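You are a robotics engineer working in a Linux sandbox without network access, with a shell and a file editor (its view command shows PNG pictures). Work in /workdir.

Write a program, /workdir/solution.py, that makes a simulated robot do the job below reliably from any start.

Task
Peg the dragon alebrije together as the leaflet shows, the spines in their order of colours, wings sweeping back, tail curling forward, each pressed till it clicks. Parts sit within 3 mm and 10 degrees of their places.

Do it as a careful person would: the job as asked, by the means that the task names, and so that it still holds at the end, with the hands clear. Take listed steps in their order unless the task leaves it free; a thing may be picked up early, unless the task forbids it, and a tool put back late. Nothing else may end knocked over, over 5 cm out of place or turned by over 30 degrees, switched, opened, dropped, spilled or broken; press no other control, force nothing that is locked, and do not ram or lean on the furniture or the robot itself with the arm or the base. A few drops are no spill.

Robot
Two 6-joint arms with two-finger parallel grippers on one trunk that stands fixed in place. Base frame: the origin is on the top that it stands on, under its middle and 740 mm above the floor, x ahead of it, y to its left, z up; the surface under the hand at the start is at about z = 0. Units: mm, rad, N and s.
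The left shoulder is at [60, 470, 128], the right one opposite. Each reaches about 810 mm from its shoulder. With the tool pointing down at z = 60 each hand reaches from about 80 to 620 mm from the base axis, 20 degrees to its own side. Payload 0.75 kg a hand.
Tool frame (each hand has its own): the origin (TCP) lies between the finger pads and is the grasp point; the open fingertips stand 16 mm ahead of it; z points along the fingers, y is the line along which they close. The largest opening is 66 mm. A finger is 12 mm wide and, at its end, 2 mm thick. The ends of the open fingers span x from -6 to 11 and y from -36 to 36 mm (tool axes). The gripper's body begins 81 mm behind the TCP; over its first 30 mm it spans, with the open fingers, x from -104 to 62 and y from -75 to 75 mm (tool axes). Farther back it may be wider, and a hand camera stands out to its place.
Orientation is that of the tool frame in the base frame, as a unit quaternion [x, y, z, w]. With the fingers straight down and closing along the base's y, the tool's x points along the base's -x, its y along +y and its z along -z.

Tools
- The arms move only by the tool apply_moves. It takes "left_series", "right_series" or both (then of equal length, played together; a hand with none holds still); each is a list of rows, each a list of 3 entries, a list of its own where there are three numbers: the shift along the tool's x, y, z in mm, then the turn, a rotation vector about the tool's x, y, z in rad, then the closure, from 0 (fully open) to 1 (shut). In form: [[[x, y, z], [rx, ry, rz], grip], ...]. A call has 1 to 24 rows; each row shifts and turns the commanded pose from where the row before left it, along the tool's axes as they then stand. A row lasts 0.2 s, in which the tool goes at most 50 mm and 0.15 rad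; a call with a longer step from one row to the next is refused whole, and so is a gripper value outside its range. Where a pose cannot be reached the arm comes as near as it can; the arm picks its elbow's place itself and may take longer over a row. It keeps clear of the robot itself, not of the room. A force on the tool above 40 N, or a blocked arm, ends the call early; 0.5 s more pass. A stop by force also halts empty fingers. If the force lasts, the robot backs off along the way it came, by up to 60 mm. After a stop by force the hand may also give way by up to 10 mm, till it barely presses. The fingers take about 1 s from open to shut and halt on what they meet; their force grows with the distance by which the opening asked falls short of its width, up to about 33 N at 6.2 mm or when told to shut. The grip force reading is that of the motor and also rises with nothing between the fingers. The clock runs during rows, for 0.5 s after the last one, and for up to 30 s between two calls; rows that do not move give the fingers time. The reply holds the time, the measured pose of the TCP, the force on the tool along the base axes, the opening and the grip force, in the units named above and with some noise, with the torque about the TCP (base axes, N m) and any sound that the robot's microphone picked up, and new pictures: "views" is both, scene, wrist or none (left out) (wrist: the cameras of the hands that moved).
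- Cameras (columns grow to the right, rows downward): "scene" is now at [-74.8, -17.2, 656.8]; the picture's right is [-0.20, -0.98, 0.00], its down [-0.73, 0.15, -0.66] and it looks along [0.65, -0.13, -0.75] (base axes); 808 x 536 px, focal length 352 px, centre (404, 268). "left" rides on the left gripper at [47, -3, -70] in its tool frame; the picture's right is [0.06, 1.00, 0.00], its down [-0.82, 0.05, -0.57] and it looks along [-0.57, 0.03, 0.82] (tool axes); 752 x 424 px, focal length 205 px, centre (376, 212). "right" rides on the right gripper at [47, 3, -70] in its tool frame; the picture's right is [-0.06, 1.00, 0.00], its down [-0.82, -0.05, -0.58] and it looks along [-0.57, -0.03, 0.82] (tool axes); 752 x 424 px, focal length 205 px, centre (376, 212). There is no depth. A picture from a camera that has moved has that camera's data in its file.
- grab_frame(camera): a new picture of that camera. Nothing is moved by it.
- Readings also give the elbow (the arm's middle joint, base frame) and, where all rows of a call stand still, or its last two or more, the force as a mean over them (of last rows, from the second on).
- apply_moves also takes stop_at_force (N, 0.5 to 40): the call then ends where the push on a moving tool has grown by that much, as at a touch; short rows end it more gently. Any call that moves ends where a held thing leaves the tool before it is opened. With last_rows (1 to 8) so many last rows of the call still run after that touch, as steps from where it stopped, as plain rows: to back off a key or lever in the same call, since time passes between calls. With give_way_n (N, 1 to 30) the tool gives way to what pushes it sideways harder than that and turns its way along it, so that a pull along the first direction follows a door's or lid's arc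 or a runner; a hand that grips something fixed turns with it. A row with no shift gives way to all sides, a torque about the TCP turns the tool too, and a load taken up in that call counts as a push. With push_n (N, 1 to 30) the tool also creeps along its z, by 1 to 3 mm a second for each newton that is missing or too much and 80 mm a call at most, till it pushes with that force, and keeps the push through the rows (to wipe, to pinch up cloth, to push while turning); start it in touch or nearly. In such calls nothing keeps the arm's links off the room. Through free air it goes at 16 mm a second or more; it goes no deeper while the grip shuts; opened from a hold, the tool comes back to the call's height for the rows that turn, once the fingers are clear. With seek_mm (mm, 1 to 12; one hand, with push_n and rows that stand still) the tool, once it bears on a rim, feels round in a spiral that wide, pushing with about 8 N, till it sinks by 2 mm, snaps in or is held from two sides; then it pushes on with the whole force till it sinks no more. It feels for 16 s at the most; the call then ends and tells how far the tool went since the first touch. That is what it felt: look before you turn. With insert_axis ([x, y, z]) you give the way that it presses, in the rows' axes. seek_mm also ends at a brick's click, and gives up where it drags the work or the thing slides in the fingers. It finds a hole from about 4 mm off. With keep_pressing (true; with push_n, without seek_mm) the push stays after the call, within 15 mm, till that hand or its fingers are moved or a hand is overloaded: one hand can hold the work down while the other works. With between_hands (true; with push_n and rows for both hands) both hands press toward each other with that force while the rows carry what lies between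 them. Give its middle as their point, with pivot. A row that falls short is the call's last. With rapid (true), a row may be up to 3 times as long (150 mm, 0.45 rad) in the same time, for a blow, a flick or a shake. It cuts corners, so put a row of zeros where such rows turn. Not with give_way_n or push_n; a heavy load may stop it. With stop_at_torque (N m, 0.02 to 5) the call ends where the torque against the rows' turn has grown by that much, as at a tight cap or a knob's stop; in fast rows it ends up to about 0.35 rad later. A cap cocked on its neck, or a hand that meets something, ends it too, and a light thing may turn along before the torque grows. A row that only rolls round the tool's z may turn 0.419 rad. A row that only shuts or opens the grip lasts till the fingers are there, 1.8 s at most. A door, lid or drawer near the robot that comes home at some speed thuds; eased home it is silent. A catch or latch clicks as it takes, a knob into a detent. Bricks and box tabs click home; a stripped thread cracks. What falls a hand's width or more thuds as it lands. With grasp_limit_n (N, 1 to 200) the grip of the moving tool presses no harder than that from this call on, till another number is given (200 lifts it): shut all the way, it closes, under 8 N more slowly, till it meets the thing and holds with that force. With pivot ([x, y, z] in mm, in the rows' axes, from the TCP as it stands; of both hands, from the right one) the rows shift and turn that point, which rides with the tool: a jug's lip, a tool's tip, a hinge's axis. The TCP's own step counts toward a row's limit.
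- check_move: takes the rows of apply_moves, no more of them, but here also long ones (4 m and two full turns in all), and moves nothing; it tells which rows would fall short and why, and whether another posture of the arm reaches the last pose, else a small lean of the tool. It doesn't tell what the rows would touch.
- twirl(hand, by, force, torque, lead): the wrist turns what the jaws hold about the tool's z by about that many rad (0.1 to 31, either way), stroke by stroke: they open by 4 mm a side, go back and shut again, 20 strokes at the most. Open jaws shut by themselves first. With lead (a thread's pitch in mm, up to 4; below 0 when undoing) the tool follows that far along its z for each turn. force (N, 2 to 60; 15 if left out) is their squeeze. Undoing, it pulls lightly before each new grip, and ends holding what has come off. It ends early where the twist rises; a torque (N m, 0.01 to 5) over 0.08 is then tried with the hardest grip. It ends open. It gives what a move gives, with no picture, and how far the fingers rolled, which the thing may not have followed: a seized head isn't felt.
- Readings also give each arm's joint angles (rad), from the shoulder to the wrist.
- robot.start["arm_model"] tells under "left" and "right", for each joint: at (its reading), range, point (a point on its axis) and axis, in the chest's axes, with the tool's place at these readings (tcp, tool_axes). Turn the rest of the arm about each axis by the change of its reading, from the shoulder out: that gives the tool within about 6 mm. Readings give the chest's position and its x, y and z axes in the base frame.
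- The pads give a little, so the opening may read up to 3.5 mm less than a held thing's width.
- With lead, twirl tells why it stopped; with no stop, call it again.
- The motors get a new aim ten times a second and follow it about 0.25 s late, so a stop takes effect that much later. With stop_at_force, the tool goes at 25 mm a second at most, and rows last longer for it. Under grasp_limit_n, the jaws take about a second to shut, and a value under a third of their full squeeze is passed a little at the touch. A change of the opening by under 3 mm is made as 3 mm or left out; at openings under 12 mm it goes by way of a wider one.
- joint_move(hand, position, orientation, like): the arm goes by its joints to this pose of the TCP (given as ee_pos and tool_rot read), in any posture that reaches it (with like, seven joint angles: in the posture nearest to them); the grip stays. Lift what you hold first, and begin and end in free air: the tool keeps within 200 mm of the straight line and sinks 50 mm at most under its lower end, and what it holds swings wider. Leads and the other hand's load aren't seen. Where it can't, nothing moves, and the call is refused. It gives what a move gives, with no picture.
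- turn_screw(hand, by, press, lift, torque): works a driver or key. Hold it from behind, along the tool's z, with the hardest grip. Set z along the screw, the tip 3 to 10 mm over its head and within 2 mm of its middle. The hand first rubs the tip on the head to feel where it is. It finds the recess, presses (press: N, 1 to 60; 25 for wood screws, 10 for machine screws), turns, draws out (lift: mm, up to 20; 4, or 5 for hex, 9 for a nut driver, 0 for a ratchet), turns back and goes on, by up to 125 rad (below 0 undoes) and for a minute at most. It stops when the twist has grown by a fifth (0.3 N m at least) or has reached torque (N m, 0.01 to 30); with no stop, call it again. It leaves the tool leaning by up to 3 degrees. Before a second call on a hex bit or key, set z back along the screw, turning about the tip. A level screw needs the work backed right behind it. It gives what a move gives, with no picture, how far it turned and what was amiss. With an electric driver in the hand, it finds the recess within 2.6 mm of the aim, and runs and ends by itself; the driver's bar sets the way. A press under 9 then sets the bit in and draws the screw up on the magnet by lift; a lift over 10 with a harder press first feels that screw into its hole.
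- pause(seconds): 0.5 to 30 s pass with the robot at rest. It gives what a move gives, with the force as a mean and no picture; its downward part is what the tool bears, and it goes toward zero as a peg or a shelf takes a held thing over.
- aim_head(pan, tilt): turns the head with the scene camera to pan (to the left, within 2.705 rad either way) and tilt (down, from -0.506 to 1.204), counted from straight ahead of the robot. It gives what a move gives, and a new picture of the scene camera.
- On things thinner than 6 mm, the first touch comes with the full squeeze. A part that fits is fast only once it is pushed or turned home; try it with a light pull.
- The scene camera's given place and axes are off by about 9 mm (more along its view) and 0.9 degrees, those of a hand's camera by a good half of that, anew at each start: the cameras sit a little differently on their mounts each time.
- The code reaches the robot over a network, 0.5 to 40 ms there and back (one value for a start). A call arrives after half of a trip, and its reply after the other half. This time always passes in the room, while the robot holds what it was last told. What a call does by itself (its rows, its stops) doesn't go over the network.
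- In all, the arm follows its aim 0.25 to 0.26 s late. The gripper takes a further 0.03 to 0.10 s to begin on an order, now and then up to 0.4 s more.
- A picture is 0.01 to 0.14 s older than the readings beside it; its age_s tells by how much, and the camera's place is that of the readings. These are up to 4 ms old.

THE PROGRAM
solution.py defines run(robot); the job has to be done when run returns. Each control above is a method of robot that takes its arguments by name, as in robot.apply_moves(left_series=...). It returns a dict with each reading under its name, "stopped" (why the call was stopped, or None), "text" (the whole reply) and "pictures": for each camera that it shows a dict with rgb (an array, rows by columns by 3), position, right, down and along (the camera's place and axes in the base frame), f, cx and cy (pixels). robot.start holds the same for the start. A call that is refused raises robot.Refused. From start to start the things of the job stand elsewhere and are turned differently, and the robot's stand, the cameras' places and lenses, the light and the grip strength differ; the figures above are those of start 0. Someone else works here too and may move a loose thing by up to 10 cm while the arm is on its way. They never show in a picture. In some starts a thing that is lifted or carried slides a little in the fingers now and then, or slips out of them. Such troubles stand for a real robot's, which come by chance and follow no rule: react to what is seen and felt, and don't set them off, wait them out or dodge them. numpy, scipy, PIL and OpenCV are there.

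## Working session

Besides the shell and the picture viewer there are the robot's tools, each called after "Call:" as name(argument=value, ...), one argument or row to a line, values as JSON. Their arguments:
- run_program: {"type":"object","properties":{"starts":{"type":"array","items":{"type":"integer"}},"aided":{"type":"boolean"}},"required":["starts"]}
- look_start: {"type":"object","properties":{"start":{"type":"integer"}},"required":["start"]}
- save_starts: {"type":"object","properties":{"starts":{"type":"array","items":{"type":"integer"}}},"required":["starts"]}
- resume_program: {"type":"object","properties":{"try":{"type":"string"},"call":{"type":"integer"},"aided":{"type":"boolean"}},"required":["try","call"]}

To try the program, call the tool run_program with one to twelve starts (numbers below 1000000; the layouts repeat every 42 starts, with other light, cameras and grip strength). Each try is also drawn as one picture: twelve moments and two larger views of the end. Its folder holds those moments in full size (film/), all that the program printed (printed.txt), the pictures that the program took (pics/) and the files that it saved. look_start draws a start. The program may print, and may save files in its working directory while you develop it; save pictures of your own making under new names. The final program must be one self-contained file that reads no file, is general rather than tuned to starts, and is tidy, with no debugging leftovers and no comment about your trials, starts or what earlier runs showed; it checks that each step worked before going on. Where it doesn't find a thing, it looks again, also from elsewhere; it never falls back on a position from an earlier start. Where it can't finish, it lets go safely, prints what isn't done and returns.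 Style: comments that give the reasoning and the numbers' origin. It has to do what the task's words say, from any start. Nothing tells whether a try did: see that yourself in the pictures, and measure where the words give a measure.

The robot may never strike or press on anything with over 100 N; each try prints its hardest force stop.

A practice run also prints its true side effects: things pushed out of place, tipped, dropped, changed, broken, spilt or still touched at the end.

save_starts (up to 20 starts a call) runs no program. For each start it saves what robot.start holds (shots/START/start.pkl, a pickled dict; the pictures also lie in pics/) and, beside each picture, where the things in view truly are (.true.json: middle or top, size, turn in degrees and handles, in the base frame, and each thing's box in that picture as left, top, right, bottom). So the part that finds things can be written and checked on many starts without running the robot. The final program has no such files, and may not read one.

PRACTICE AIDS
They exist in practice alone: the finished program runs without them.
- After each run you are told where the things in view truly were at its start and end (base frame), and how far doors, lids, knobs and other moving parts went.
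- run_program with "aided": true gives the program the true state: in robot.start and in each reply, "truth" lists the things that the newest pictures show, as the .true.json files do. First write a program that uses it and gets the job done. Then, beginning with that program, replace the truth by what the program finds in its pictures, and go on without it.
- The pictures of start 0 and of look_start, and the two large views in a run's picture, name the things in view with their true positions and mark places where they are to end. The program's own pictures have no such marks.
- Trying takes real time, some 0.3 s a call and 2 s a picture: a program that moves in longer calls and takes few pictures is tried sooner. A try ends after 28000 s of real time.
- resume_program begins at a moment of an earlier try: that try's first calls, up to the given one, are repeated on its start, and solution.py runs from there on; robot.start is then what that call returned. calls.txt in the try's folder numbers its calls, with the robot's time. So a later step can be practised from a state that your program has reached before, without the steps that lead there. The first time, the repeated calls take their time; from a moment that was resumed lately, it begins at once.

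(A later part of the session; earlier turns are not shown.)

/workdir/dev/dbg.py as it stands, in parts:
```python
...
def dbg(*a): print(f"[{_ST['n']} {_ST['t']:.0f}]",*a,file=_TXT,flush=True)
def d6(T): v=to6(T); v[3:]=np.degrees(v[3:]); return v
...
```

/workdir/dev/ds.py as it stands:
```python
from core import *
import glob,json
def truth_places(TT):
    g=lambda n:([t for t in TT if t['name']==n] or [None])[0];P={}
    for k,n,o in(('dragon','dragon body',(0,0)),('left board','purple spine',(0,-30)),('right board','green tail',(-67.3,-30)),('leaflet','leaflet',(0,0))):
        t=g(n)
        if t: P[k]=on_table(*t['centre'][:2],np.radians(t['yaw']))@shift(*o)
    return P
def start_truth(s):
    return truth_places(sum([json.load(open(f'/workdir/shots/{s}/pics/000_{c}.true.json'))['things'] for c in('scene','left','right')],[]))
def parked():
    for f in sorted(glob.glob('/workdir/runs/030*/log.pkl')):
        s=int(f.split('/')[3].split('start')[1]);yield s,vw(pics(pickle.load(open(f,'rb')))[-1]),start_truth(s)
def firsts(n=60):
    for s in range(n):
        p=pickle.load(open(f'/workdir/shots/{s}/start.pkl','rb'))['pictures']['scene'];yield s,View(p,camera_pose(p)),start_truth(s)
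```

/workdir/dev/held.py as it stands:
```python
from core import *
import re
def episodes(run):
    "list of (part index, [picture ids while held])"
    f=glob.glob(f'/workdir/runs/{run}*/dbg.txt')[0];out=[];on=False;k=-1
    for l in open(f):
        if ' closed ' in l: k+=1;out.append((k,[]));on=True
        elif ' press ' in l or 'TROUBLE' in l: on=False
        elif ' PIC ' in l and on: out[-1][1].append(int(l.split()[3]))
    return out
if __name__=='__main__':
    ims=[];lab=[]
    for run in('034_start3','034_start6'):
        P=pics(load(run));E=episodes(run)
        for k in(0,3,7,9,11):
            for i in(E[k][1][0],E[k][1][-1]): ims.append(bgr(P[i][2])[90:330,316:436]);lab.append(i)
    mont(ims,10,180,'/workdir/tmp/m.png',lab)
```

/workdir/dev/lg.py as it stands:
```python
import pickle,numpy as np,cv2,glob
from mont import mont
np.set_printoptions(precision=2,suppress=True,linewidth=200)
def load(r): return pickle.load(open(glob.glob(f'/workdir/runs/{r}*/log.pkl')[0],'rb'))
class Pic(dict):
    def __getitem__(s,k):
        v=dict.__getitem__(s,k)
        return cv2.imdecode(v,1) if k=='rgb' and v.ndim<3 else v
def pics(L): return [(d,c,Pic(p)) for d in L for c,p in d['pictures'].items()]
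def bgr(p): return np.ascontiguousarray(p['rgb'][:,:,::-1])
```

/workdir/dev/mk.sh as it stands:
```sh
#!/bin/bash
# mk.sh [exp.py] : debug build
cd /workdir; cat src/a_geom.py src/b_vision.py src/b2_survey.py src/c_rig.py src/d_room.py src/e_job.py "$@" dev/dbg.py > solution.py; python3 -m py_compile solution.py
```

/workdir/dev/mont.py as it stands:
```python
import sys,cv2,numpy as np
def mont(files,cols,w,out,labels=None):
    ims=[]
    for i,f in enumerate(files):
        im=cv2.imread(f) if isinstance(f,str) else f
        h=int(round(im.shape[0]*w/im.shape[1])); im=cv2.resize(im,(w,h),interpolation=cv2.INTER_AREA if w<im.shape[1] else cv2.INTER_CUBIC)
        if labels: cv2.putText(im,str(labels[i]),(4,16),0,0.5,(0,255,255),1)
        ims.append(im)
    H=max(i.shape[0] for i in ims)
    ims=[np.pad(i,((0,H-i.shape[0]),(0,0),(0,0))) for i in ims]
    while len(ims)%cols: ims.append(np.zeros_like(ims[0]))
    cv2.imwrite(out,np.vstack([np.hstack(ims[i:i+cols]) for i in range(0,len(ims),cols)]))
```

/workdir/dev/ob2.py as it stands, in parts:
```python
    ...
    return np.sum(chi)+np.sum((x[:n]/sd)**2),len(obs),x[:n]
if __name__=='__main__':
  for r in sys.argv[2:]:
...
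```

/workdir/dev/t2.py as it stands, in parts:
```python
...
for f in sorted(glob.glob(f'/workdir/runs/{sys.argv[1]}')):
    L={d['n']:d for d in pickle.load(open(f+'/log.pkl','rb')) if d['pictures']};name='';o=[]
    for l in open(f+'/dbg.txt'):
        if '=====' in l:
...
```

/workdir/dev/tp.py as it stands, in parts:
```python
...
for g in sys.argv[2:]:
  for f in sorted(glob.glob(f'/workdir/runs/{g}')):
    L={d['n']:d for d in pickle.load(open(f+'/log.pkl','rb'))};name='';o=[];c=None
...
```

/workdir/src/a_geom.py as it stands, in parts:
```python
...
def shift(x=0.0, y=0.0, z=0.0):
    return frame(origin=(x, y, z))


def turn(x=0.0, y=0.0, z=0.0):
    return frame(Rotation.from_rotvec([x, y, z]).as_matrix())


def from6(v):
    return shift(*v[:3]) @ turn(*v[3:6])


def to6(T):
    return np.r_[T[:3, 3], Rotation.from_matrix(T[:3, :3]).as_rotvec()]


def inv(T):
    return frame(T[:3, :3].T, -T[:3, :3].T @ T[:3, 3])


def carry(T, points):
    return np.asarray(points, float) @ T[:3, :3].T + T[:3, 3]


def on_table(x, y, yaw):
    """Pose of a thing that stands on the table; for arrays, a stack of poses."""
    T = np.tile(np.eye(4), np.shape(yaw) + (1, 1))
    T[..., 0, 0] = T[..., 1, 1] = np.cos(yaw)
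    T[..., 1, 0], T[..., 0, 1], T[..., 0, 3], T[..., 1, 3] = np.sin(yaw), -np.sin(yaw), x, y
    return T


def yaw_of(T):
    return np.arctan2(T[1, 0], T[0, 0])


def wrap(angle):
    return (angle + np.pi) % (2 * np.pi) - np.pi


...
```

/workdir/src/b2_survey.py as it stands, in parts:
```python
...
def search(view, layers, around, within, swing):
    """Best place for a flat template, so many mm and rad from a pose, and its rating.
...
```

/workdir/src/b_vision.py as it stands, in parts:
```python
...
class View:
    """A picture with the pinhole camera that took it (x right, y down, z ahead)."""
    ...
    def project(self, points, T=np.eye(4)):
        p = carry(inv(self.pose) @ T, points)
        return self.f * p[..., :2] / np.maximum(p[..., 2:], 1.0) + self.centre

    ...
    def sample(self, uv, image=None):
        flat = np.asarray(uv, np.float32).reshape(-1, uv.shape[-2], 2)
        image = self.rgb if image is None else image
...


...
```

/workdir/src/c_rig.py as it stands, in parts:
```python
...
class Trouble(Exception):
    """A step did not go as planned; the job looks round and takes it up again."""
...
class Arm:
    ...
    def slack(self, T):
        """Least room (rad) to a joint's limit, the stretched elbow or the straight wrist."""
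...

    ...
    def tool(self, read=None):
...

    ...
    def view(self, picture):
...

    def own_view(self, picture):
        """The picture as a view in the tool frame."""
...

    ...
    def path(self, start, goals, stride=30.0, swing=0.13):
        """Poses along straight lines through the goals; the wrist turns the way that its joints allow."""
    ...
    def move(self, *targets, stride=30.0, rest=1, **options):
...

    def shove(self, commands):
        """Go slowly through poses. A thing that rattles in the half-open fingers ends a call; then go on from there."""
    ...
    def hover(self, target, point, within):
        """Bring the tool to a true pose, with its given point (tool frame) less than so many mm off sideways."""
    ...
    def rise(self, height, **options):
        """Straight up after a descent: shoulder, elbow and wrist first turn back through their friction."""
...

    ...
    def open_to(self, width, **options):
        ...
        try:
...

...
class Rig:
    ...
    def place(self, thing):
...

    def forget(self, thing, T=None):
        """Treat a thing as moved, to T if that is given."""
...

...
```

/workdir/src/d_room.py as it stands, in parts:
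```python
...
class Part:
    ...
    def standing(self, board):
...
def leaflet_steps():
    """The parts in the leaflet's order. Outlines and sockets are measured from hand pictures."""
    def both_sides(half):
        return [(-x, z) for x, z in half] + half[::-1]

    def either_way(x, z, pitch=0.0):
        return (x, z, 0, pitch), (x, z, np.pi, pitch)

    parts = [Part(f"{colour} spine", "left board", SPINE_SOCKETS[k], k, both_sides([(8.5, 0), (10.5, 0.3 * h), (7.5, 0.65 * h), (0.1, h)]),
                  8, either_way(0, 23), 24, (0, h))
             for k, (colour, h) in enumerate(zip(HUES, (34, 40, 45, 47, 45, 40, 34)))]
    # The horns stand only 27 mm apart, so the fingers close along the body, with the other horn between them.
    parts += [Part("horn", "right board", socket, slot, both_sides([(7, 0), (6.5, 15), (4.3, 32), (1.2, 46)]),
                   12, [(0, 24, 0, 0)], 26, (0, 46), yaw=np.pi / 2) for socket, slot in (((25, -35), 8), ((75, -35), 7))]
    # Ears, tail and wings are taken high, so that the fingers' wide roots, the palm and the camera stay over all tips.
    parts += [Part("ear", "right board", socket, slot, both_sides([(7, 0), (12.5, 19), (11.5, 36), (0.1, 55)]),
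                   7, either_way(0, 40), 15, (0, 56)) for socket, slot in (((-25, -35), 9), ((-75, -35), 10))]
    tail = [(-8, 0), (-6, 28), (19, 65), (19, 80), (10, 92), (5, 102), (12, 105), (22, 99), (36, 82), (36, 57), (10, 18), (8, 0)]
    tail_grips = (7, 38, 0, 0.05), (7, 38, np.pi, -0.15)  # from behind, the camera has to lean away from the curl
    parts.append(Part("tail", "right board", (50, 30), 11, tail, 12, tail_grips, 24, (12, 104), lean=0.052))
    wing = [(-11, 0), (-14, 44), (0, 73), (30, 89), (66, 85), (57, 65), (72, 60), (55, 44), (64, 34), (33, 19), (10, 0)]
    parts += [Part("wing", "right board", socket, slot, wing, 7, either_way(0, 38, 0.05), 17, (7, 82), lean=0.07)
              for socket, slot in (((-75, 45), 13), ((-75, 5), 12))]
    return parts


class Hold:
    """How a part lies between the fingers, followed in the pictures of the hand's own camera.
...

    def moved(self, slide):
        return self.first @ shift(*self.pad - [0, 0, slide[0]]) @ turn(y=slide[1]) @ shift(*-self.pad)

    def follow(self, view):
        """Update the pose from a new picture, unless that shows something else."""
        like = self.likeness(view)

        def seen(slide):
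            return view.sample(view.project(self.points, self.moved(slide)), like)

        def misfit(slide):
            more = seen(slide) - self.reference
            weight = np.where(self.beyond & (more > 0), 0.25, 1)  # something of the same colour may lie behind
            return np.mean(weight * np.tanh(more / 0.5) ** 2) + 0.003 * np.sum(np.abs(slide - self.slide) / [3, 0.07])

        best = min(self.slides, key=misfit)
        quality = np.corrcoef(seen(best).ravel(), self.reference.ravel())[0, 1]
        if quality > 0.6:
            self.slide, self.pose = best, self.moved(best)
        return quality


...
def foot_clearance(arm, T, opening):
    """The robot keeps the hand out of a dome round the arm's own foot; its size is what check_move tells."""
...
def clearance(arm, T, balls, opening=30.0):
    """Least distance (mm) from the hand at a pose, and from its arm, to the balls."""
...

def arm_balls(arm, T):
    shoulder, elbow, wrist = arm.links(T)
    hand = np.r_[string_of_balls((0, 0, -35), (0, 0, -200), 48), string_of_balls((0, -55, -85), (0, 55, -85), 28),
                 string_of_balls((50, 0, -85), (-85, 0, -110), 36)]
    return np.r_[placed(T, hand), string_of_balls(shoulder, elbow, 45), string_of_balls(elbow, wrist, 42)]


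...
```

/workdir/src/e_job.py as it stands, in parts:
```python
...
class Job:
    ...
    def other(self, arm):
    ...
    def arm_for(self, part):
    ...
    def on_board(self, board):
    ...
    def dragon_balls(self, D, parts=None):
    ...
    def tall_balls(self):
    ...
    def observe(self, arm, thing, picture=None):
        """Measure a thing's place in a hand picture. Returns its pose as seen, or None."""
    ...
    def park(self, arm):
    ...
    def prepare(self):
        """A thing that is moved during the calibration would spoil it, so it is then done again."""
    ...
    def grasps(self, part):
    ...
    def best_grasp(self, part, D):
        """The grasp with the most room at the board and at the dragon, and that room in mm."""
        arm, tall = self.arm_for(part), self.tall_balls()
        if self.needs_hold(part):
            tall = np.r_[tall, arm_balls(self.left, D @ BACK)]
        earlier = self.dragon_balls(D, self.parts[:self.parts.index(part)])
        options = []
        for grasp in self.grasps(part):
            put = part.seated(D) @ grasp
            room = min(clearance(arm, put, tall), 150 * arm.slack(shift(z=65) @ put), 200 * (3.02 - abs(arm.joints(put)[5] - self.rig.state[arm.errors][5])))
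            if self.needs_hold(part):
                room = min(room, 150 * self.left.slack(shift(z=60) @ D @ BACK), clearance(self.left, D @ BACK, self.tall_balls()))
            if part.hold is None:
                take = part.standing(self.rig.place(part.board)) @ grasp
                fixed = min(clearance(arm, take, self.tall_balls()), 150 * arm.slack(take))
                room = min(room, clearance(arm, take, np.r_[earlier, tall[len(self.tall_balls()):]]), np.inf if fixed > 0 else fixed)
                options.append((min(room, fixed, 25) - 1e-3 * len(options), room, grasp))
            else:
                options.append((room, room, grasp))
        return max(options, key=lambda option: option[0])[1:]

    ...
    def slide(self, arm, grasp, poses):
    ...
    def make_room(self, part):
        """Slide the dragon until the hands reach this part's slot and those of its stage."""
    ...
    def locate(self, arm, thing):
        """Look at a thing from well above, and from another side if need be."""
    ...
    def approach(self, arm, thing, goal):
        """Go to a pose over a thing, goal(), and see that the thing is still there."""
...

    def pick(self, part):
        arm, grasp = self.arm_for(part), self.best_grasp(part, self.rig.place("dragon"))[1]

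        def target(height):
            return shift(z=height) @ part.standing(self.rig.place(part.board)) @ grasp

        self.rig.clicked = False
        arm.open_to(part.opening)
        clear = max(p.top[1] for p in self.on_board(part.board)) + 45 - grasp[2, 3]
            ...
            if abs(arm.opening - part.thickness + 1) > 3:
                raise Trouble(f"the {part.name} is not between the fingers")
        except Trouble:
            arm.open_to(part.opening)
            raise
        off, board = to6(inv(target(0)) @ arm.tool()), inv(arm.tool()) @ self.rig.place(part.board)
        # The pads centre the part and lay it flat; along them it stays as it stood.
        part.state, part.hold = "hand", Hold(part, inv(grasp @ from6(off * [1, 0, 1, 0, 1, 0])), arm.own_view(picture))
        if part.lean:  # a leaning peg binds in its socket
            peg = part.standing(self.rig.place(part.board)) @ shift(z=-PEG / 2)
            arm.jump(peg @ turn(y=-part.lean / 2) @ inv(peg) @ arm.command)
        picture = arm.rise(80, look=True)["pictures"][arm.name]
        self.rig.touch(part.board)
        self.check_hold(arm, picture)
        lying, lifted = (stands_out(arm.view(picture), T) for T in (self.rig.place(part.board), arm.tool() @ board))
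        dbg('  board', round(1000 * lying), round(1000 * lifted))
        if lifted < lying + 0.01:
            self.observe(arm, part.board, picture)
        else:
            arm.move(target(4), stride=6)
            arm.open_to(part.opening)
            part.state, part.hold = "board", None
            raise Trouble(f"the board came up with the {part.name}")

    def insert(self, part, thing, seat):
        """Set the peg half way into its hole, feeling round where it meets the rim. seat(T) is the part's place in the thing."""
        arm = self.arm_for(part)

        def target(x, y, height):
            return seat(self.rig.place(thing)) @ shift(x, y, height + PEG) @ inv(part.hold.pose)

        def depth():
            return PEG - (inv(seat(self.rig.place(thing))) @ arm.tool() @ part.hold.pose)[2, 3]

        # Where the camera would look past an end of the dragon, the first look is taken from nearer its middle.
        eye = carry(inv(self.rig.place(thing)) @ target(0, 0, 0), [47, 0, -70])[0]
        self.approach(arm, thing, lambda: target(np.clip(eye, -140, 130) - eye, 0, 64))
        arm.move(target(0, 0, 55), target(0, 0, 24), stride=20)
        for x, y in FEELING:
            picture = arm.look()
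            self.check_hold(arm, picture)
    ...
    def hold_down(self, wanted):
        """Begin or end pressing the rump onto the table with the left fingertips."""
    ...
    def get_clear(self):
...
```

View /workdir/tmp/m.png

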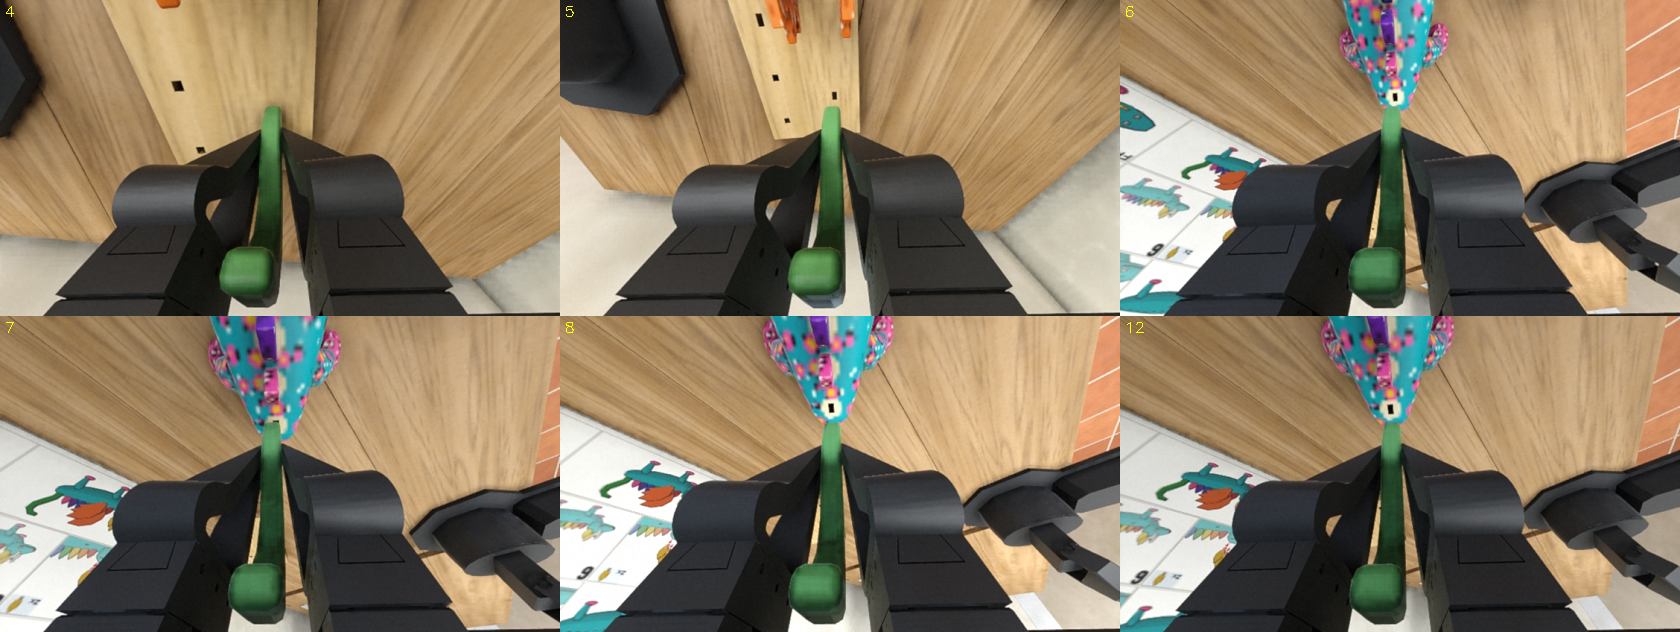

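```bash
cd /workdir/dev; cat core.py; cat h1.py | head -50
```

```text
import glob
for _f in sorted(glob.glob('/workdir/src/[a-z]*_*.py'),key=lambda f:f.replace('_','0')): exec(compile(open(_f).read(),_f,'exec'))
import pickle,time
from mont import mont
from lg import load,pics,bgr
def readpose(d,h): return frame(Rotation.from_quat(d[h+'_tool_rot']).as_matrix(),d[h+'_ee_pos'])
def d6(T): v=to6(T); v[3:]=np.degrees(v[3:]); return v
def vw(e):
    d,c,p=e; return View(p,d['cam'][c],d['zoom'][c]) if c!='scene' else View(p,camera_pose(p))
class Canvas:
    def __init__(s,v,k=2): s.k=k;s.v=v;s.im=cv2.resize(np.ascontiguousarray(v.rgb[...,::-1]).astype(np.uint8),None,fx=k,fy=k,interpolation=cv2.INTER_CUBIC)
    def px(s,uv): return np.rint(((np.array(uv)+.5)*s.k-.5)*16).astype(np.int32)
    def poly(s,X,T=np.eye(4),col=(0,0,255),closed=True): cv2.polylines(s.im,[s.px(s.v.project(np.array(X,float),T))],closed,col,1,cv2.LINE_AA,4);return s
    def dots(s,uv,col=(0,255,0),r=1):
        for p in s.px(uv): cv2.circle(s.im,(int(p[0]),int(p[1])),r*16,col,-1,cv2.LINE_AA,4)
        return s
    def crop(s,x0,y0,x1,y1): return s.im[y0*s.k:y1*s.k,x0*s.k:x1*s.k]
from held import *
import sys
ims=[]
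for run in sys.argv[1:]:
    P=pics(load(run));E=episodes(run);parts=leaflet_steps()
    for k,ids in E:
        if k>13: break
        part=parts[k]
        def V(i): d,c,p=P[i];return View(p,inv(d['tool'][c])@d['cam'][c],d['zoom'][c])
        d,c,p=P[ids[0]];B=on_table(*d['state'][Rig.THINGS[part.board]])
        g=min(part.grasps,key=lambda g:abs(wrap(yaw_of(part.standing(B)@g)-yaw_of(d['tool'][c]))))
        h=Hold(part,inv(g),V(ids[0]));out=[];t=time.time()
        for i in ids[1:5]:
            q=h.follow(V(i));tip=carry(inv(h.first)@h.pose,[0,0,-14])-[0,0,-14]
            out.append(f"{tip[0]:.1f},{tip[2]:.1f},{np.degrees(h.slide[2]):.1f} q{q:.2f}")
        print(run[-1],part.name[:6],' | '.join(out))
```

```bash
cd /workdir/dev; cat > h2.py <<'E'
from core import *
import sys,re,os
def episodes(globs,names):
    out=[]
    for g in globs:
      for f in sorted(glob.glob(f'/workdir/runs/{g}')):
        cache=f+'/ep_'+names+'.pkl'
        if os.path.exists(cache): out+=pickle.load(open(cache,'rb'));continue
        L={}
        for d in pickle.load(open(f+'/log.pkl','rb')):
            if d['pictures']: L[d['n']]=d
        name='';cur=None;E=[]
        for l in open(f+'/dbg.txt'):
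            if not l.startswith('['): continue
            try: n=int(l[1:].split()[0])
            except: continue
            if '=====' in l: name=l.split('=====')[1].split()[0]
            if name not in names.split(','): continue
            def pk(n):
                d=L[n];c=list(d['pictures'])[0];return dict(p=d['pictures'][c],pose=inv(d['tool'][c])@d['cam'][c],zoom=d['zoom'][c],tool=d['tool'][c],state=d['state'])
            if ' closed ' in l and n in L: cur=dict(run=f.split('/')[-1],name=name,ref=pk(n),seq=[],truth=None);E.append(cur)
            if ' held ' in l and cur and n in L:
                v=[float(x) for x in re.findall(r'-?\d+\.?\d*(?:e-?\d+)?',l.split('held')[1])];cur['seq'].append((pk(n),v))
            if 'PECK' in l and cur and cur['seq']:
                x=float(re.search(r'\((-?[\d.]+),',l).group(1));cur['truth']=cur['seq'][-1][1][3]-x;cur['np']=cur.get('np',0)+1
        pickle.dump(E,open(cache,'wb'));out+=E
    return out
def V(k): return View({**k['p'],'rgb':cv2.imdecode(k['p']['rgb'],1)},k['pose'],k['zoom'])
def setup(e):
    part=[p for p in leaflet_steps() if p.name.startswith(e['name'])][0]
    B=on_table(*e['ref']['state'][-3:]) if part.board=='right board' else on_table(*e['ref']['state'][-6:-3])
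    g=min(part.grasps,key=lambda g:abs(wrap(yaw_of(part.standing(B)@g)-yaw_of(e['ref']['tool']))))
    return part,g
if __name__=='__main__':
    errs=[]
    for e in episodes(sys.argv[2:],sys.argv[1]):
        if e['truth'] is None: continue
        part,g=setup(e);h=Hold(part,inv(g),V(e['ref']));o=[];t=time.time()
        for k,v in e['seq']:
            q=h.follow(V(k));tip=carry(inv(h.first)@h.pose,[0,0,-14])
            o.append(f"{tip[0]:.1f}"+(f"r{np.degrees(h.roll):.1f}" if hasattr(h,'roll') else ''))
        errs.append(tip[0]-e['truth'])
        print(e['run'][2:].replace('_start',':'),'flip' if g is not part.grasps[0] else '    ',f"true {e['truth']:.1f} old {v[3]:.1f} np{e['np']} q{q:.2f} z{tip[2]+14:.1f}|",' '.join(o[:3]),o[-1],f'{(time.time()-t)/len(o):.1f}s')
    print(np.mean(errs),np.std(errs),np.abs(errs).max())
E
python h2.py tail '042_*' '045_*'
```

```text
2:24      true 0.0 old 0.0 np1 q0.95 z-0.9| -0.0 -0.0 -0.4 -0.4 0.2s
2:28      true 1.2 old -0.8 np4 q0.95 z-0.7| -1.1 -2.6 -2.6 -1.5 0.2s
2:29      true -1.1 old -1.1 np2 q0.93 z-0.7| -0.0 -1.1 -1.5 -1.5 0.2s
2:31      true -1.9 old -1.9 np1 q0.94 z-0.4| -0.4 -0.8 -0.8 -0.8 0.2s
2:32 flip true -0.0 old -0.0 np1 q0.97 z-0.0| -0.0 -0.0 -0.0 -0.0 0.1s
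2:33      true 0.0 old 0.0 np1 q0.96 z-2.0| -0.0 -0.0 -0.0 -0.0 0.2s
2:34      true -0.4 old -0.4 np1 q0.91 z-0.4| -0.0 -0.0 -0.4 -0.4 0.2s
2:35      true -1.5 old -1.5 np1 q0.95 z-0.7| -0.4 -1.5 -1.5 -1.5 0.2s
2:36      true -2.3 old -2.3 np1 q0.92 z-0.6| -1.1 -2.6 -2.3 -2.3 0.2s
2:38      true -0.4 old -0.4 np1 q0.95 z-0.4| -0.4 -0.4 -0.4 -0.4 0.2s
2:39      true -0.4 old -0.4 np1 q0.89 z-3.1| -0.4 -1.5 -1.9 -1.9 0.2s
5:36      true -1.7 old -5.7 np8 q0.87 z-1.7| -3.4 -3.8 -4.1 -5.2 0.2s
-0.6265296412642068 1.2723885841818914 3.5434377751072477
```

```bash
cd /workdir; cp src/d_room.py tmp/d_room.bak; python - <<'E'
s=open('src/d_room.py').read()
s=s.replace("""    def moved(self, slide):
        return self.first @ shift(*self.pad - [0, 0, slide[0]]) @ turn(y=slide[1]) @ shift(*-self.pad)
""","""    def moved(self, slide, roll=0.0):
        return self.first @ shift(*self.pad - [0, 0, slide[0]]) @ turn(roll, slide[1]) @ shift(*-self.pad)
""")
s=s.replace("""        def seen(slide):
            return view.sample(view.project(self.points, self.moved(slide)), like)

        def misfit(slide):
            more = seen(slide) - self.reference
""","""        def seen(slide, roll):
            return view.sample(view.project(self.points, self.moved(slide, roll)), like)

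        def misfit(slide, roll):
            more = seen(slide, roll) - self.reference
""")
s=s.replace("""        best = min(self.slides, key=misfit)
        quality = np.corrcoef(seen(best).ravel(), self.reference.ravel())[0, 1]
""","""        # The socket held the part up to 3 degrees askew in the first picture; that must not be taken for a swing.
        best = self.slide
        for _ in range(2):
            roll = min(np.arange(-0.05, 0.051, 0.005), key=lambda roll: misfit(best, roll))
            best = min(self.slides, key=lambda slide: misfit(slide, roll))
        self.roll = roll
        quality = np.corrcoef(seen(best, roll).ravel(), self.reference.ravel())[0, 1]
""")
open('src/d_room.py','w').write(s)
E
cd dev; python h2.py tail '042_*' '045_*'; python h2.py wing '042_*' | tail -23
```

```text
2:24      true 0.0 old 0.0 np1 q0.96 z-0.5| -0.0r-0.3 -0.0r-0.3 -0.0r-0.3 -0.0r-0.3 0.3s
2:28      true 1.2 old -0.8 np4 q0.95 z-0.3| -0.0r-0.3 -0.4r-0.6 -0.4r-0.6 -1.1r-0.0 0.3s
2:29      true -1.1 old -1.1 np2 q0.94 z-0.4| -0.0r-0.0 -0.8r-0.3 -0.8r-0.3 -0.8r-0.3 0.3s
2:31      true -1.9 old -1.9 np1 q0.96 z-0.4| -0.0r-0.3 -0.4r-0.6 -0.4r-0.6 -0.4r-0.6 0.4s
2:32 flip true -0.0 old -0.0 np1 q0.97 z-0.0| -0.0r-0.0 -0.0r-0.0 -0.0r-0.0 -0.0r-0.0 0.2s
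2:33      true 0.0 old 0.0 np1 q0.96 z-2.0| -0.0r-0.0 -0.0r-0.0 -0.0r-0.0 -0.0r-0.0 0.4s
2:34      true -0.4 old -0.4 np1 q0.93 z0.1| -0.0r-0.0 -0.0r-0.6 -0.4r-0.6 -0.4r-0.6 0.4s
2:35      true -1.5 old -1.5 np1 q0.97 z-0.0| -0.0r-0.3 -0.0r-0.6 -0.0r-0.6 -0.0r-0.6 0.4s
2:36      true -2.3 old -2.3 np1 q0.94 z-0.0| -0.0r-0.6 -0.0r-0.9 -0.0r-0.9 -0.0r-0.9 0.4s
2:38      true -0.4 old -0.4 np1 q0.95 z-0.8| -0.4r-0.0 -0.4r-0.3 -1.1r-0.3 -1.1r-0.3 0.4s
2:39      true -0.4 old -0.4 np1 q0.96 z-1.5| -0.0r-0.9 -0.0r-0.9 -0.0r-0.9 -0.0r-0.9 0.4s
5:36      true -1.7 old -5.7 np8 q0.94 z-0.3| -0.4r-1.1 -0.4r-1.1 -0.4r-1.1 -1.1r-1.1 0.4s
0.2832247370411755 1.13720369572782 2.387518900993766
2:24      true 0.9 old -1.1 np4 q0.91 z-0.5| -0.4r-0.0 -0.4r-0.3 -0.4r-0.3 -0.8r-0.3 0.4s
2:24      true -0.4 old -0.4 np2 q0.92 z-0.0| -0.0r-0.0 -0.0r-0.3 -0.0r-0.3 -0.0r-0.3 0.4s
2:28      true -0.7 old -0.7 np1 q0.88 z-0.5| -0.0r-0.3 -0.8r-0.3 -0.8r-0.3 -0.8r-0.3 0.4s
2:28      true -0.0 old -0.0 np1 q0.90 z-0.0| -0.0r-0.0 -0.0r-0.0 -0.0r-0.0 -0.0r-0.0 0.4s
2:29      true -0.4 old -0.4 np1 q0.79 z-0.5| -0.0r-0.3 -0.4r-0.3 -0.4r-0.3 -0.4r-0.3 0.4s
2:29      true -0.0 old -0.0 np1 q0.79 z-0.0| -0.0r-0.0 -0.0r-0.3 -0.0r-0.3 -0.0r-0.3 0.4s
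2:31      true -3.0 old -3.0 np1 q0.89 z0.0| -0.0r-0.3 -2.3r-0.6 -2.3r-0.6 -2.3r-0.6 0.4s
2:31      true 0.0 old 0.0 np1 q0.85 z-0.0| -0.0r0.3 -0.0r0.3 -0.0r0.3 -0.0r0.3 0.4s
2:32      true -0.0 old -0.0 np1 q0.88 z-0.5| -0.0r-0.3 -0.4r-0.3 -0.8r-0.3 -0.8r-0.3 0.4s
2:32      true -0.0 old -0.0 np2 q0.89 z-0.5| -0.0r-0.0 -0.8r-0.3 -0.8r-0.3 -0.8r-0.6 0.4s
2:33      true -0.0 old -0.0 np1 q0.88 z-0.0| -0.0r-0.0 -0.0r-0.3 -0.0r-0.3 -0.0r-0.3 0.4s
2:33      true -0.8 old -0.8 np1 q0.92 z-0.0| -0.0r-0.3 -0.0r-0.3 -0.0r-0.3 -0.0r-0.3 0.4s
2:34      true -0.0 old -0.0 np1 q0.91 z-0.0| -0.0r-0.0 -0.0r-0.0 -0.0r-0.3 -0.0r-0.3 0.4s
2:34      true -0.0 old -0.0 np1 q0.90 z-0.0| -0.0r-0.0 -0.0r-0.0 -0.0r-0.3 -0.0r-0.3 0.4s
2:35      true -1.9 old -1.9 np1 q0.85 z0.0| -0.0r-0.0 -1.9r-0.3 -1.9r-0.3 -1.9r-0.3 0.4s
2:35      true -0.4 old -0.4 np1 q0.86 z-0.0| -0.0r-0.3 -0.0r-0.6 -0.0r-0.6 -0.0r-0.6 0.4s
2:36      true -0.4 old -0.4 np1 q0.83 z-0.5| -0.4r-0.0 -0.4r-0.0 -0.4r-0.0 -0.4r-0.0 0.4s
2:36      true -1.5 old -1.5 np1 q0.86 z-0.0| -0.0r-0.6 -0.0r-0.6 -0.0r-0.6 -0.0r-0.6 0.4s
2:38      true -1.1 old -1.1 np2 q0.81 z-0.0| -0.0r-0.0 -0.0r-0.0 -0.0r-0.3 -0.0r-0.3 0.4s
2:38      true -0.7 old -0.7 np1 q0.82 z-0.0| -0.0r-0.3 -0.0r-0.3 -0.0r-0.3 -0.0r-0.3 0.4s
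2:39      true 1.6 old -0.4 np4 q0.91 z-0.0| -0.0r-0.3 -0.4r-0.3 -0.8r-0.3 -0.0r-0.0 0.4s
2:39      true -1.1 old -1.1 np2 q0.90 z-0.5| -0.0r-0.0 -0.4r-0.3 -0.8r-0.3 -0.8r-0.3 0.4s
0.04661359389527178 0.7367964339739469 1.6604391751173584
```

```bash
cd /workdir; python - <<'E'
s=open('src/d_room.py').read()
s=s.replace("        self.roll = roll\n","").replace("np.arange(-0.05, 0.051, 0.005)","np.arange(-0.03, 0.031, 0.0025)").replace("up to 3 degrees askew","a degree or so askew")
open('src/d_room.py','w').write(s)
E
cd dev; ls *.py | tr '\n' ' '; cat pl.sh; grep -l foot_clearance *.py
```

```text
bf.py bf2.py bi.py ck.py col1.py core.py dbg.py ds.py e1.py e10.py e11.py e12.py e13.py e2.py e20.py e3.py e4.py e5.py e6.py e7.py e8.py e9.py e_common.py ev.py fing1.py fitshape.py h1.py h10.py h2.py h3.py h4.py h5.py h6.py h7.py h8.py h9.py held.py hf.py hf2.py hf3.py hs.py hyst.py iz.py kin1.py kin2.py lag1.py lag2.py lag3.py lag4.py lb.py lg.py mont.py ob1.py ob2.py ob3.py ob4.py ob5.py pk.py pl1.py pl2.py pt1.py r1.py rect.py rel.py sfm1.py sfm2.py sfm3.py sh.py sl.py st1.py sv1.py sweep.py t1.py t2.py tab.py tb.py td.py tp.py tr.py x1.py x2.py x3.py x_base.py cd /workdir/dev;(OMP_NUM_THREADS=1 timeout 560 python3 pl1.py 'range(0,42,2)' > ../tmp/a.txt 2>&1 &  OMP_NUM_THREADS=1 timeout 560 python3 pl1.py 'range(1,42,2)' > ../tmp/b.txt 2>&1; wait); cat ../tmp/a.txt ../tmp/b.txt | head -c 5500
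```

```bash
cd /workdir; ls shots/40 shots/40/pics; python - <<'E'
import json,glob
t=json.load(open(glob.glob('/workdir/shots/40/pics/*scene*.true.json')[0]))
for x in (t if isinstance(t,list) else t.get('things',t)): print({k:v for k,v in x.items() if k in('name','centre','yaw')})
E
```

```text
shots/40:
pics
start.pkl

shots/40/pics:
000_left.json
000_left.png
000_left.true.json
000_right.json
000_right.png
000_right.true.json
000_scene.json
000_scene.png
000_scene.true.json
{'name': 'dragon body', 'centre': [232.0, 41.0, 62.0], 'yaw': 147.0}
{'name': 'red spine', 'centre': [263.0, 423.0, 28.0], 'yaw': -100.0}
{'name': 'orange spine', 'centre': [199.0, 408.0, 31.0], 'yaw': -100.0}
{'name': 'yellow spine', 'centre': [246.0, 324.0, 34.0], 'yaw': -100.0}
{'name': 'green spine', 'centre': [182.0, 310.0, 35.0], 'yaw': -100.0}
{'name': 'blue spine', 'centre': [208.0, 458.0, 34.0], 'yaw': -100.0}
{'name': 'purple spine', 'centre': [254.0, 374.0, 31.0], 'yaw': -100.0}
{'name': 'pink spine', 'centre': [191.0, 359.0, 28.0], 'yaw': -100.0}
{'name': 'white horn', 'centre': [177.0, -262.0, 34.0], 'yaw': -126.0}
{'name': 'yellow ear', 'centre': [235.0, -180.0, 39.0], 'yaw': -126.0}
{'name': 'orange wing', 'centre': [249.0, -230.0, 56.0], 'yaw': -126.0}
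{'name': 'white horn', 'centre': [148.0, -302.0, 34.0], 'yaw': -126.0}
{'name': 'yellow ear', 'centre': [206.0, -221.0, 39.0], 'yaw': -126.0}
{'name': 'orange wing', 'centre': [281.0, -253.0, 56.0], 'yaw': -126.0}
{'name': 'green tail', 'centre': [205.0, -334.0, 63.0], 'yaw': -126.0}
{'name': 'spine drying board', 'centre': [225.0, 379.0, 9.0], 'yaw': -100.0}
```

```bash
cd /workdir/dev; cat pl1.py | head -40; cat /workdir/runs/042_start40/printed.txt | head -12 | cut -c1-220
```

```text
from ds import *
import ds,core,sys
core.dbg=lambda *a:None
R=np.random.RandomState(int(time.time())%1000)
class Fake:
    Refused=KeyError
    def __init__(s,k): s.start=pickle.load(open(f'/workdir/shots/{k}/start.pkl','rb'))
def setup(s):
    r=Fake(s);j=Job(r);P=start_truth(s)
    for k in Rig.THINGS: j.rig.forget(k,P[k])
    p=r.start['pictures']['scene'];v=View(p,camera_pose(p))
    j.leaflet=P['leaflet']@shift(0,-97) if 'leaflet' in P else search(v,leaflet_template(Cues(v)),on_table(450,0,-np.pi/2),280,1.0)[1]
    return j
def dry(j):
    fm=lambda D:f'({D[0,3]:.0f},{D[1,3]:.0f},{np.degrees(yaw_of(D)):.0f})'
    o=[fm(j.rig.place('dragon'))]
    def slide(arm,grasp,poses): j.rig.forget('dragon',poses[-1]@on_table(np.sign(grasp[0,3])*-4+4*R.randn(),4*R.randn(),0.035*R.randn()));o.append(f"{arm.name[0]}{'R' if grasp is RUMP else 'S'}{len(poses)}")
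    j.slide=slide
    for i,p in enumerate(j.parts):
        if i in(0,7,11): o.append('|');rooms=[]
        try: j.make_room(p)
        except Trouble as t: o.append(f'FAIL{i}')
        g=j.best_grasp(p,j.rig.place('dragon'))
        fixed=clearance(j.arm_for(p),p.standing(j.rig.place(p.board))@g[1],j.tall_balls())
        if fixed<15: o.append(f'tight{i}:{fixed:.0f}')
        rooms.append(g[0]);p.state='home'
        if i in(6,10,13): o.append(f'r{min(rooms):.0f}')
    return ' '.join(o)
if __name__=='__main__':
  for s in eval(sys.argv[1]):
    t0=time.time();print(s,dry(setup(s)),f'{time.time()-t0:.0f}s',flush=True)
orange spine: the robot refused a move (it found no way there; nothing moved)
orange spine: the robot refused a move (it found no way there; nothing moved)
orange spine: the robot refused a move (it found no way there; nothing moved)
orange spine: the robot refused a move (it found no way there; nothing moved)
orange spine: the robot refused a move (it found no way there; nothing moved)
orange spine: the robot refused a move (it found no way there; nothing moved)
Not done: orange spine, yellow spine, green spine, blue spine, purple spine, pink spine, horn, horn, ear, ear, tail, wing, wing
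```

```bash
cd /workdir/dev; cat > fc.py <<'E'
from pl1 import *
for s in range(42):
    j=setup(s);o=[]
    for b in('left board','right board'):
        B=j.rig.place(b);ps=j.on_board(b)
        v=np.array([[foot_clearance(j.arm_for(p),p.standing(B)@g,p.opening) for g in (p.grasps[0],p.grasps[-1])] for p in ps])
        if v.min()<14: o.append(f"{b[0]}: "+' '.join(f'{a:.0f}/{c:.0f}' for a,c in v))
    if o: print(s,*o)
E
python fc.py
```

```text
1 l: 53/52 18/15 104/97 80/62 0/-1 74/72 49/45
5 l: 59/58 16/16 88/86 63/59 13/13 67/66 34/31
6 r: 9/9 1/1 37/40 66/72 60/58 111/119 80/95
9 r: 26/26 14/14 58/61 81/93 74/72 131/140 97/115
10 r: 42/42 9/9 67/83 95/119 66/63 126/161 99/135
11 r: 52/52 13/13 72/92 105/132 68/66 128/166 105/144
12 l: 59/58 24/22 108/104 84/67 8/8 79/76 53/49
19 r: 29/29 8/8 63/66 81/97 66/64 125/146 93/120
25 l: 74/66 51/36 138/111 130/99 18/14 104/84 88/64
26 l: 56/54 28/24 116/97 95/72 -3/-5 85/81 61/46 r: 5/5 3/3 29/31 56/59 63/62 102/109 75/83
28 r: -1/-1 14/14 9/9 12/13 67/69 69/73 39/44
29 l: 44/32 40/24 120/91 128/97 3/3 80/57 82/57
30 l: 39/30 32/19 112/84 118/88 -3/-6 73/52 73/50
33 r: 13/13 11/11 39/41 64/67 72/71 110/117 82/90
38 l: 73/64 51/36 137/110 130/100 17/13 103/82 88/64
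40 l: 43/43 -4/-4 65/62 36/33 -4/-4 47/46 8/6
```

```bash
cd /workdir; python - <<'E'
s=open('src/e_job.py').read()
old=s[s.index("    def pick(self, part):"):s.index("        if part.lean:  # a leaning peg")]
new='''    def grip(self, part, grasp):
        """Shut the fingers on a part that stands on its board. Returns how it then lies between them."""
        arm = self.arm_for(part)

        def target(height):
            return shift(z=height) @ part.standing(self.rig.place(part.board)) @ grasp

        arm.open_to(part.opening)
        clear = max(p.top[1] for p in self.on_board(part.board)) + 45 - grasp[2, 3]
        self.approach(arm, part.board, lambda: target(max(clear, 85)))
        arm.move(target(clear), target(40), stride=20)
        self.observe(arm, part.board)
        arm.hover(target(0), np.zeros(3), 0.9)
        try:
            picture = arm.open_to(0, look=True)["pictures"][arm.name]
            dbg('closed', arm.opening, arm.force, d6(inv(target(0)) @ arm.tool()))
            if abs(arm.opening - part.thickness + 1) > 3:
                raise Trouble(f"the {part.name} is not between the fingers")
        except Trouble:
            arm.open_to(part.opening)
            raise
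        # The pads centre the part and lay it flat; along them it stays as it stood.
        off = to6(inv(target(0)) @ arm.tool()) * [1, 0, 1, 0, 1, 0]
        return Hold(part, inv(grasp @ from6(off)), arm.own_view(picture))

    def draw_out(self, arm):
        """A hand cannot work right beside its arm's foot. Where a part stands there, draw its board outward by another."""
        board = arm.name + " board"
        for _ in range(2):
            B, parts = self.rig.place(board), self.on_board(board)
            room = {p: foot_clearance(arm, p.standing(B) @ p.grasps[0], p.opening) for p in parts}
            handles = [p for p in parts if room[p] > 12]
            if not handles or min(room.values()) > 4:
                return
            way = min(parts, key=room.get).standing(B)[:2, 3] - arm.shoulder[:2]
            way *= min(15 - min(room.values()), 22) / np.linalg.norm(way)  # twice that is still under 5 cm
            # A pull in line with the board's middle turns it least.
            part = min(handles, key=lambda p: abs(np.linalg.det([(p.standing(B) - B)[:2, 3], way])))
            others = np.r_[self.tall_balls(), self.dragon_balls(self.rig.place("dragon"))]
            self.hold_down(False)
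            self.park(self.other(arm))
            self.grip(part, max(part.grasps, key=lambda grasp: min(room_at(arm, part.standing(B) @ grasp, others), 25)))
            start = arm.tool()
            try:
                for _ in range(2):  # the second time makes up what friction has kept back
                    arm.shove([shift(*np.r_[way, 0] + (start - arm.tool())[:3, 3]) @ arm.command])
                    dbg('DRAWN', part.name, way, (arm.tool() - start)[:3, 3], arm.force, arm.opening)
            finally:
                self.rig.forget(board, shift(*(arm.tool() - start)[:2, 3]) @ self.rig.place(board))
                arm.open_to(part.opening)
            arm.rise(100)
            self.locate(arm, board)

    def pick(self, part):
        arm = self.arm_for(part)
        self.rig.clicked = False
        part.hold = self.grip(part, self.best_grasp(part, self.rig.place("dragon"))[1])
        part.state, start, board = "hand", arm.tool(), inv(arm.tool()) @ self.rig.place(part.board)
'''
s=s.replace(old,new).replace("arm.move(target(4), stride=6)","arm.move(shift(z=4) @ start, stride=6)")
s=s.replace("""        arm = self.arm_for(part)
        if part.state != "slot":
            self.make_room(part)
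""","""        arm = self.arm_for(part)
        if part.state == "board":
            self.draw_out(self.left)
            self.draw_out(self.right)
        if part.state != "slot":
            self.make_room(part)
""")
s=s.replace("fixed = min(clearance(arm, take, self.tall_balls()), 150 * arm.slack(take))","fixed = room_at(arm, take, self.tall_balls())")
open('src/e_job.py','w').write(s)
s=open('src/d_room.py').read()
s=s.replace('''def arm_balls(arm, T):''','''def room_at(arm, T, balls):
    """Clearance, with the room that the joints have left counted in at 150 mm a radian."""
    return min(clearance(arm, T, balls), 150 * arm.slack(T))


def arm_balls(arm, T):''')
open('src/d_room.py','w').write(s)
E
cat > dev/e21.py <<'E'
def run(robot):
    job=Job(robot);job.prepare()
    for a in job.rig.arms:
        dbg('=====','draw',a.name)
        try: job.draw_out(a)
        except Trouble as t: print(t);dbg('TROUBLE',t)
    job.get_clear()
E
bash dev/mk.sh dev/e21.py
```

```text
(no output)
```

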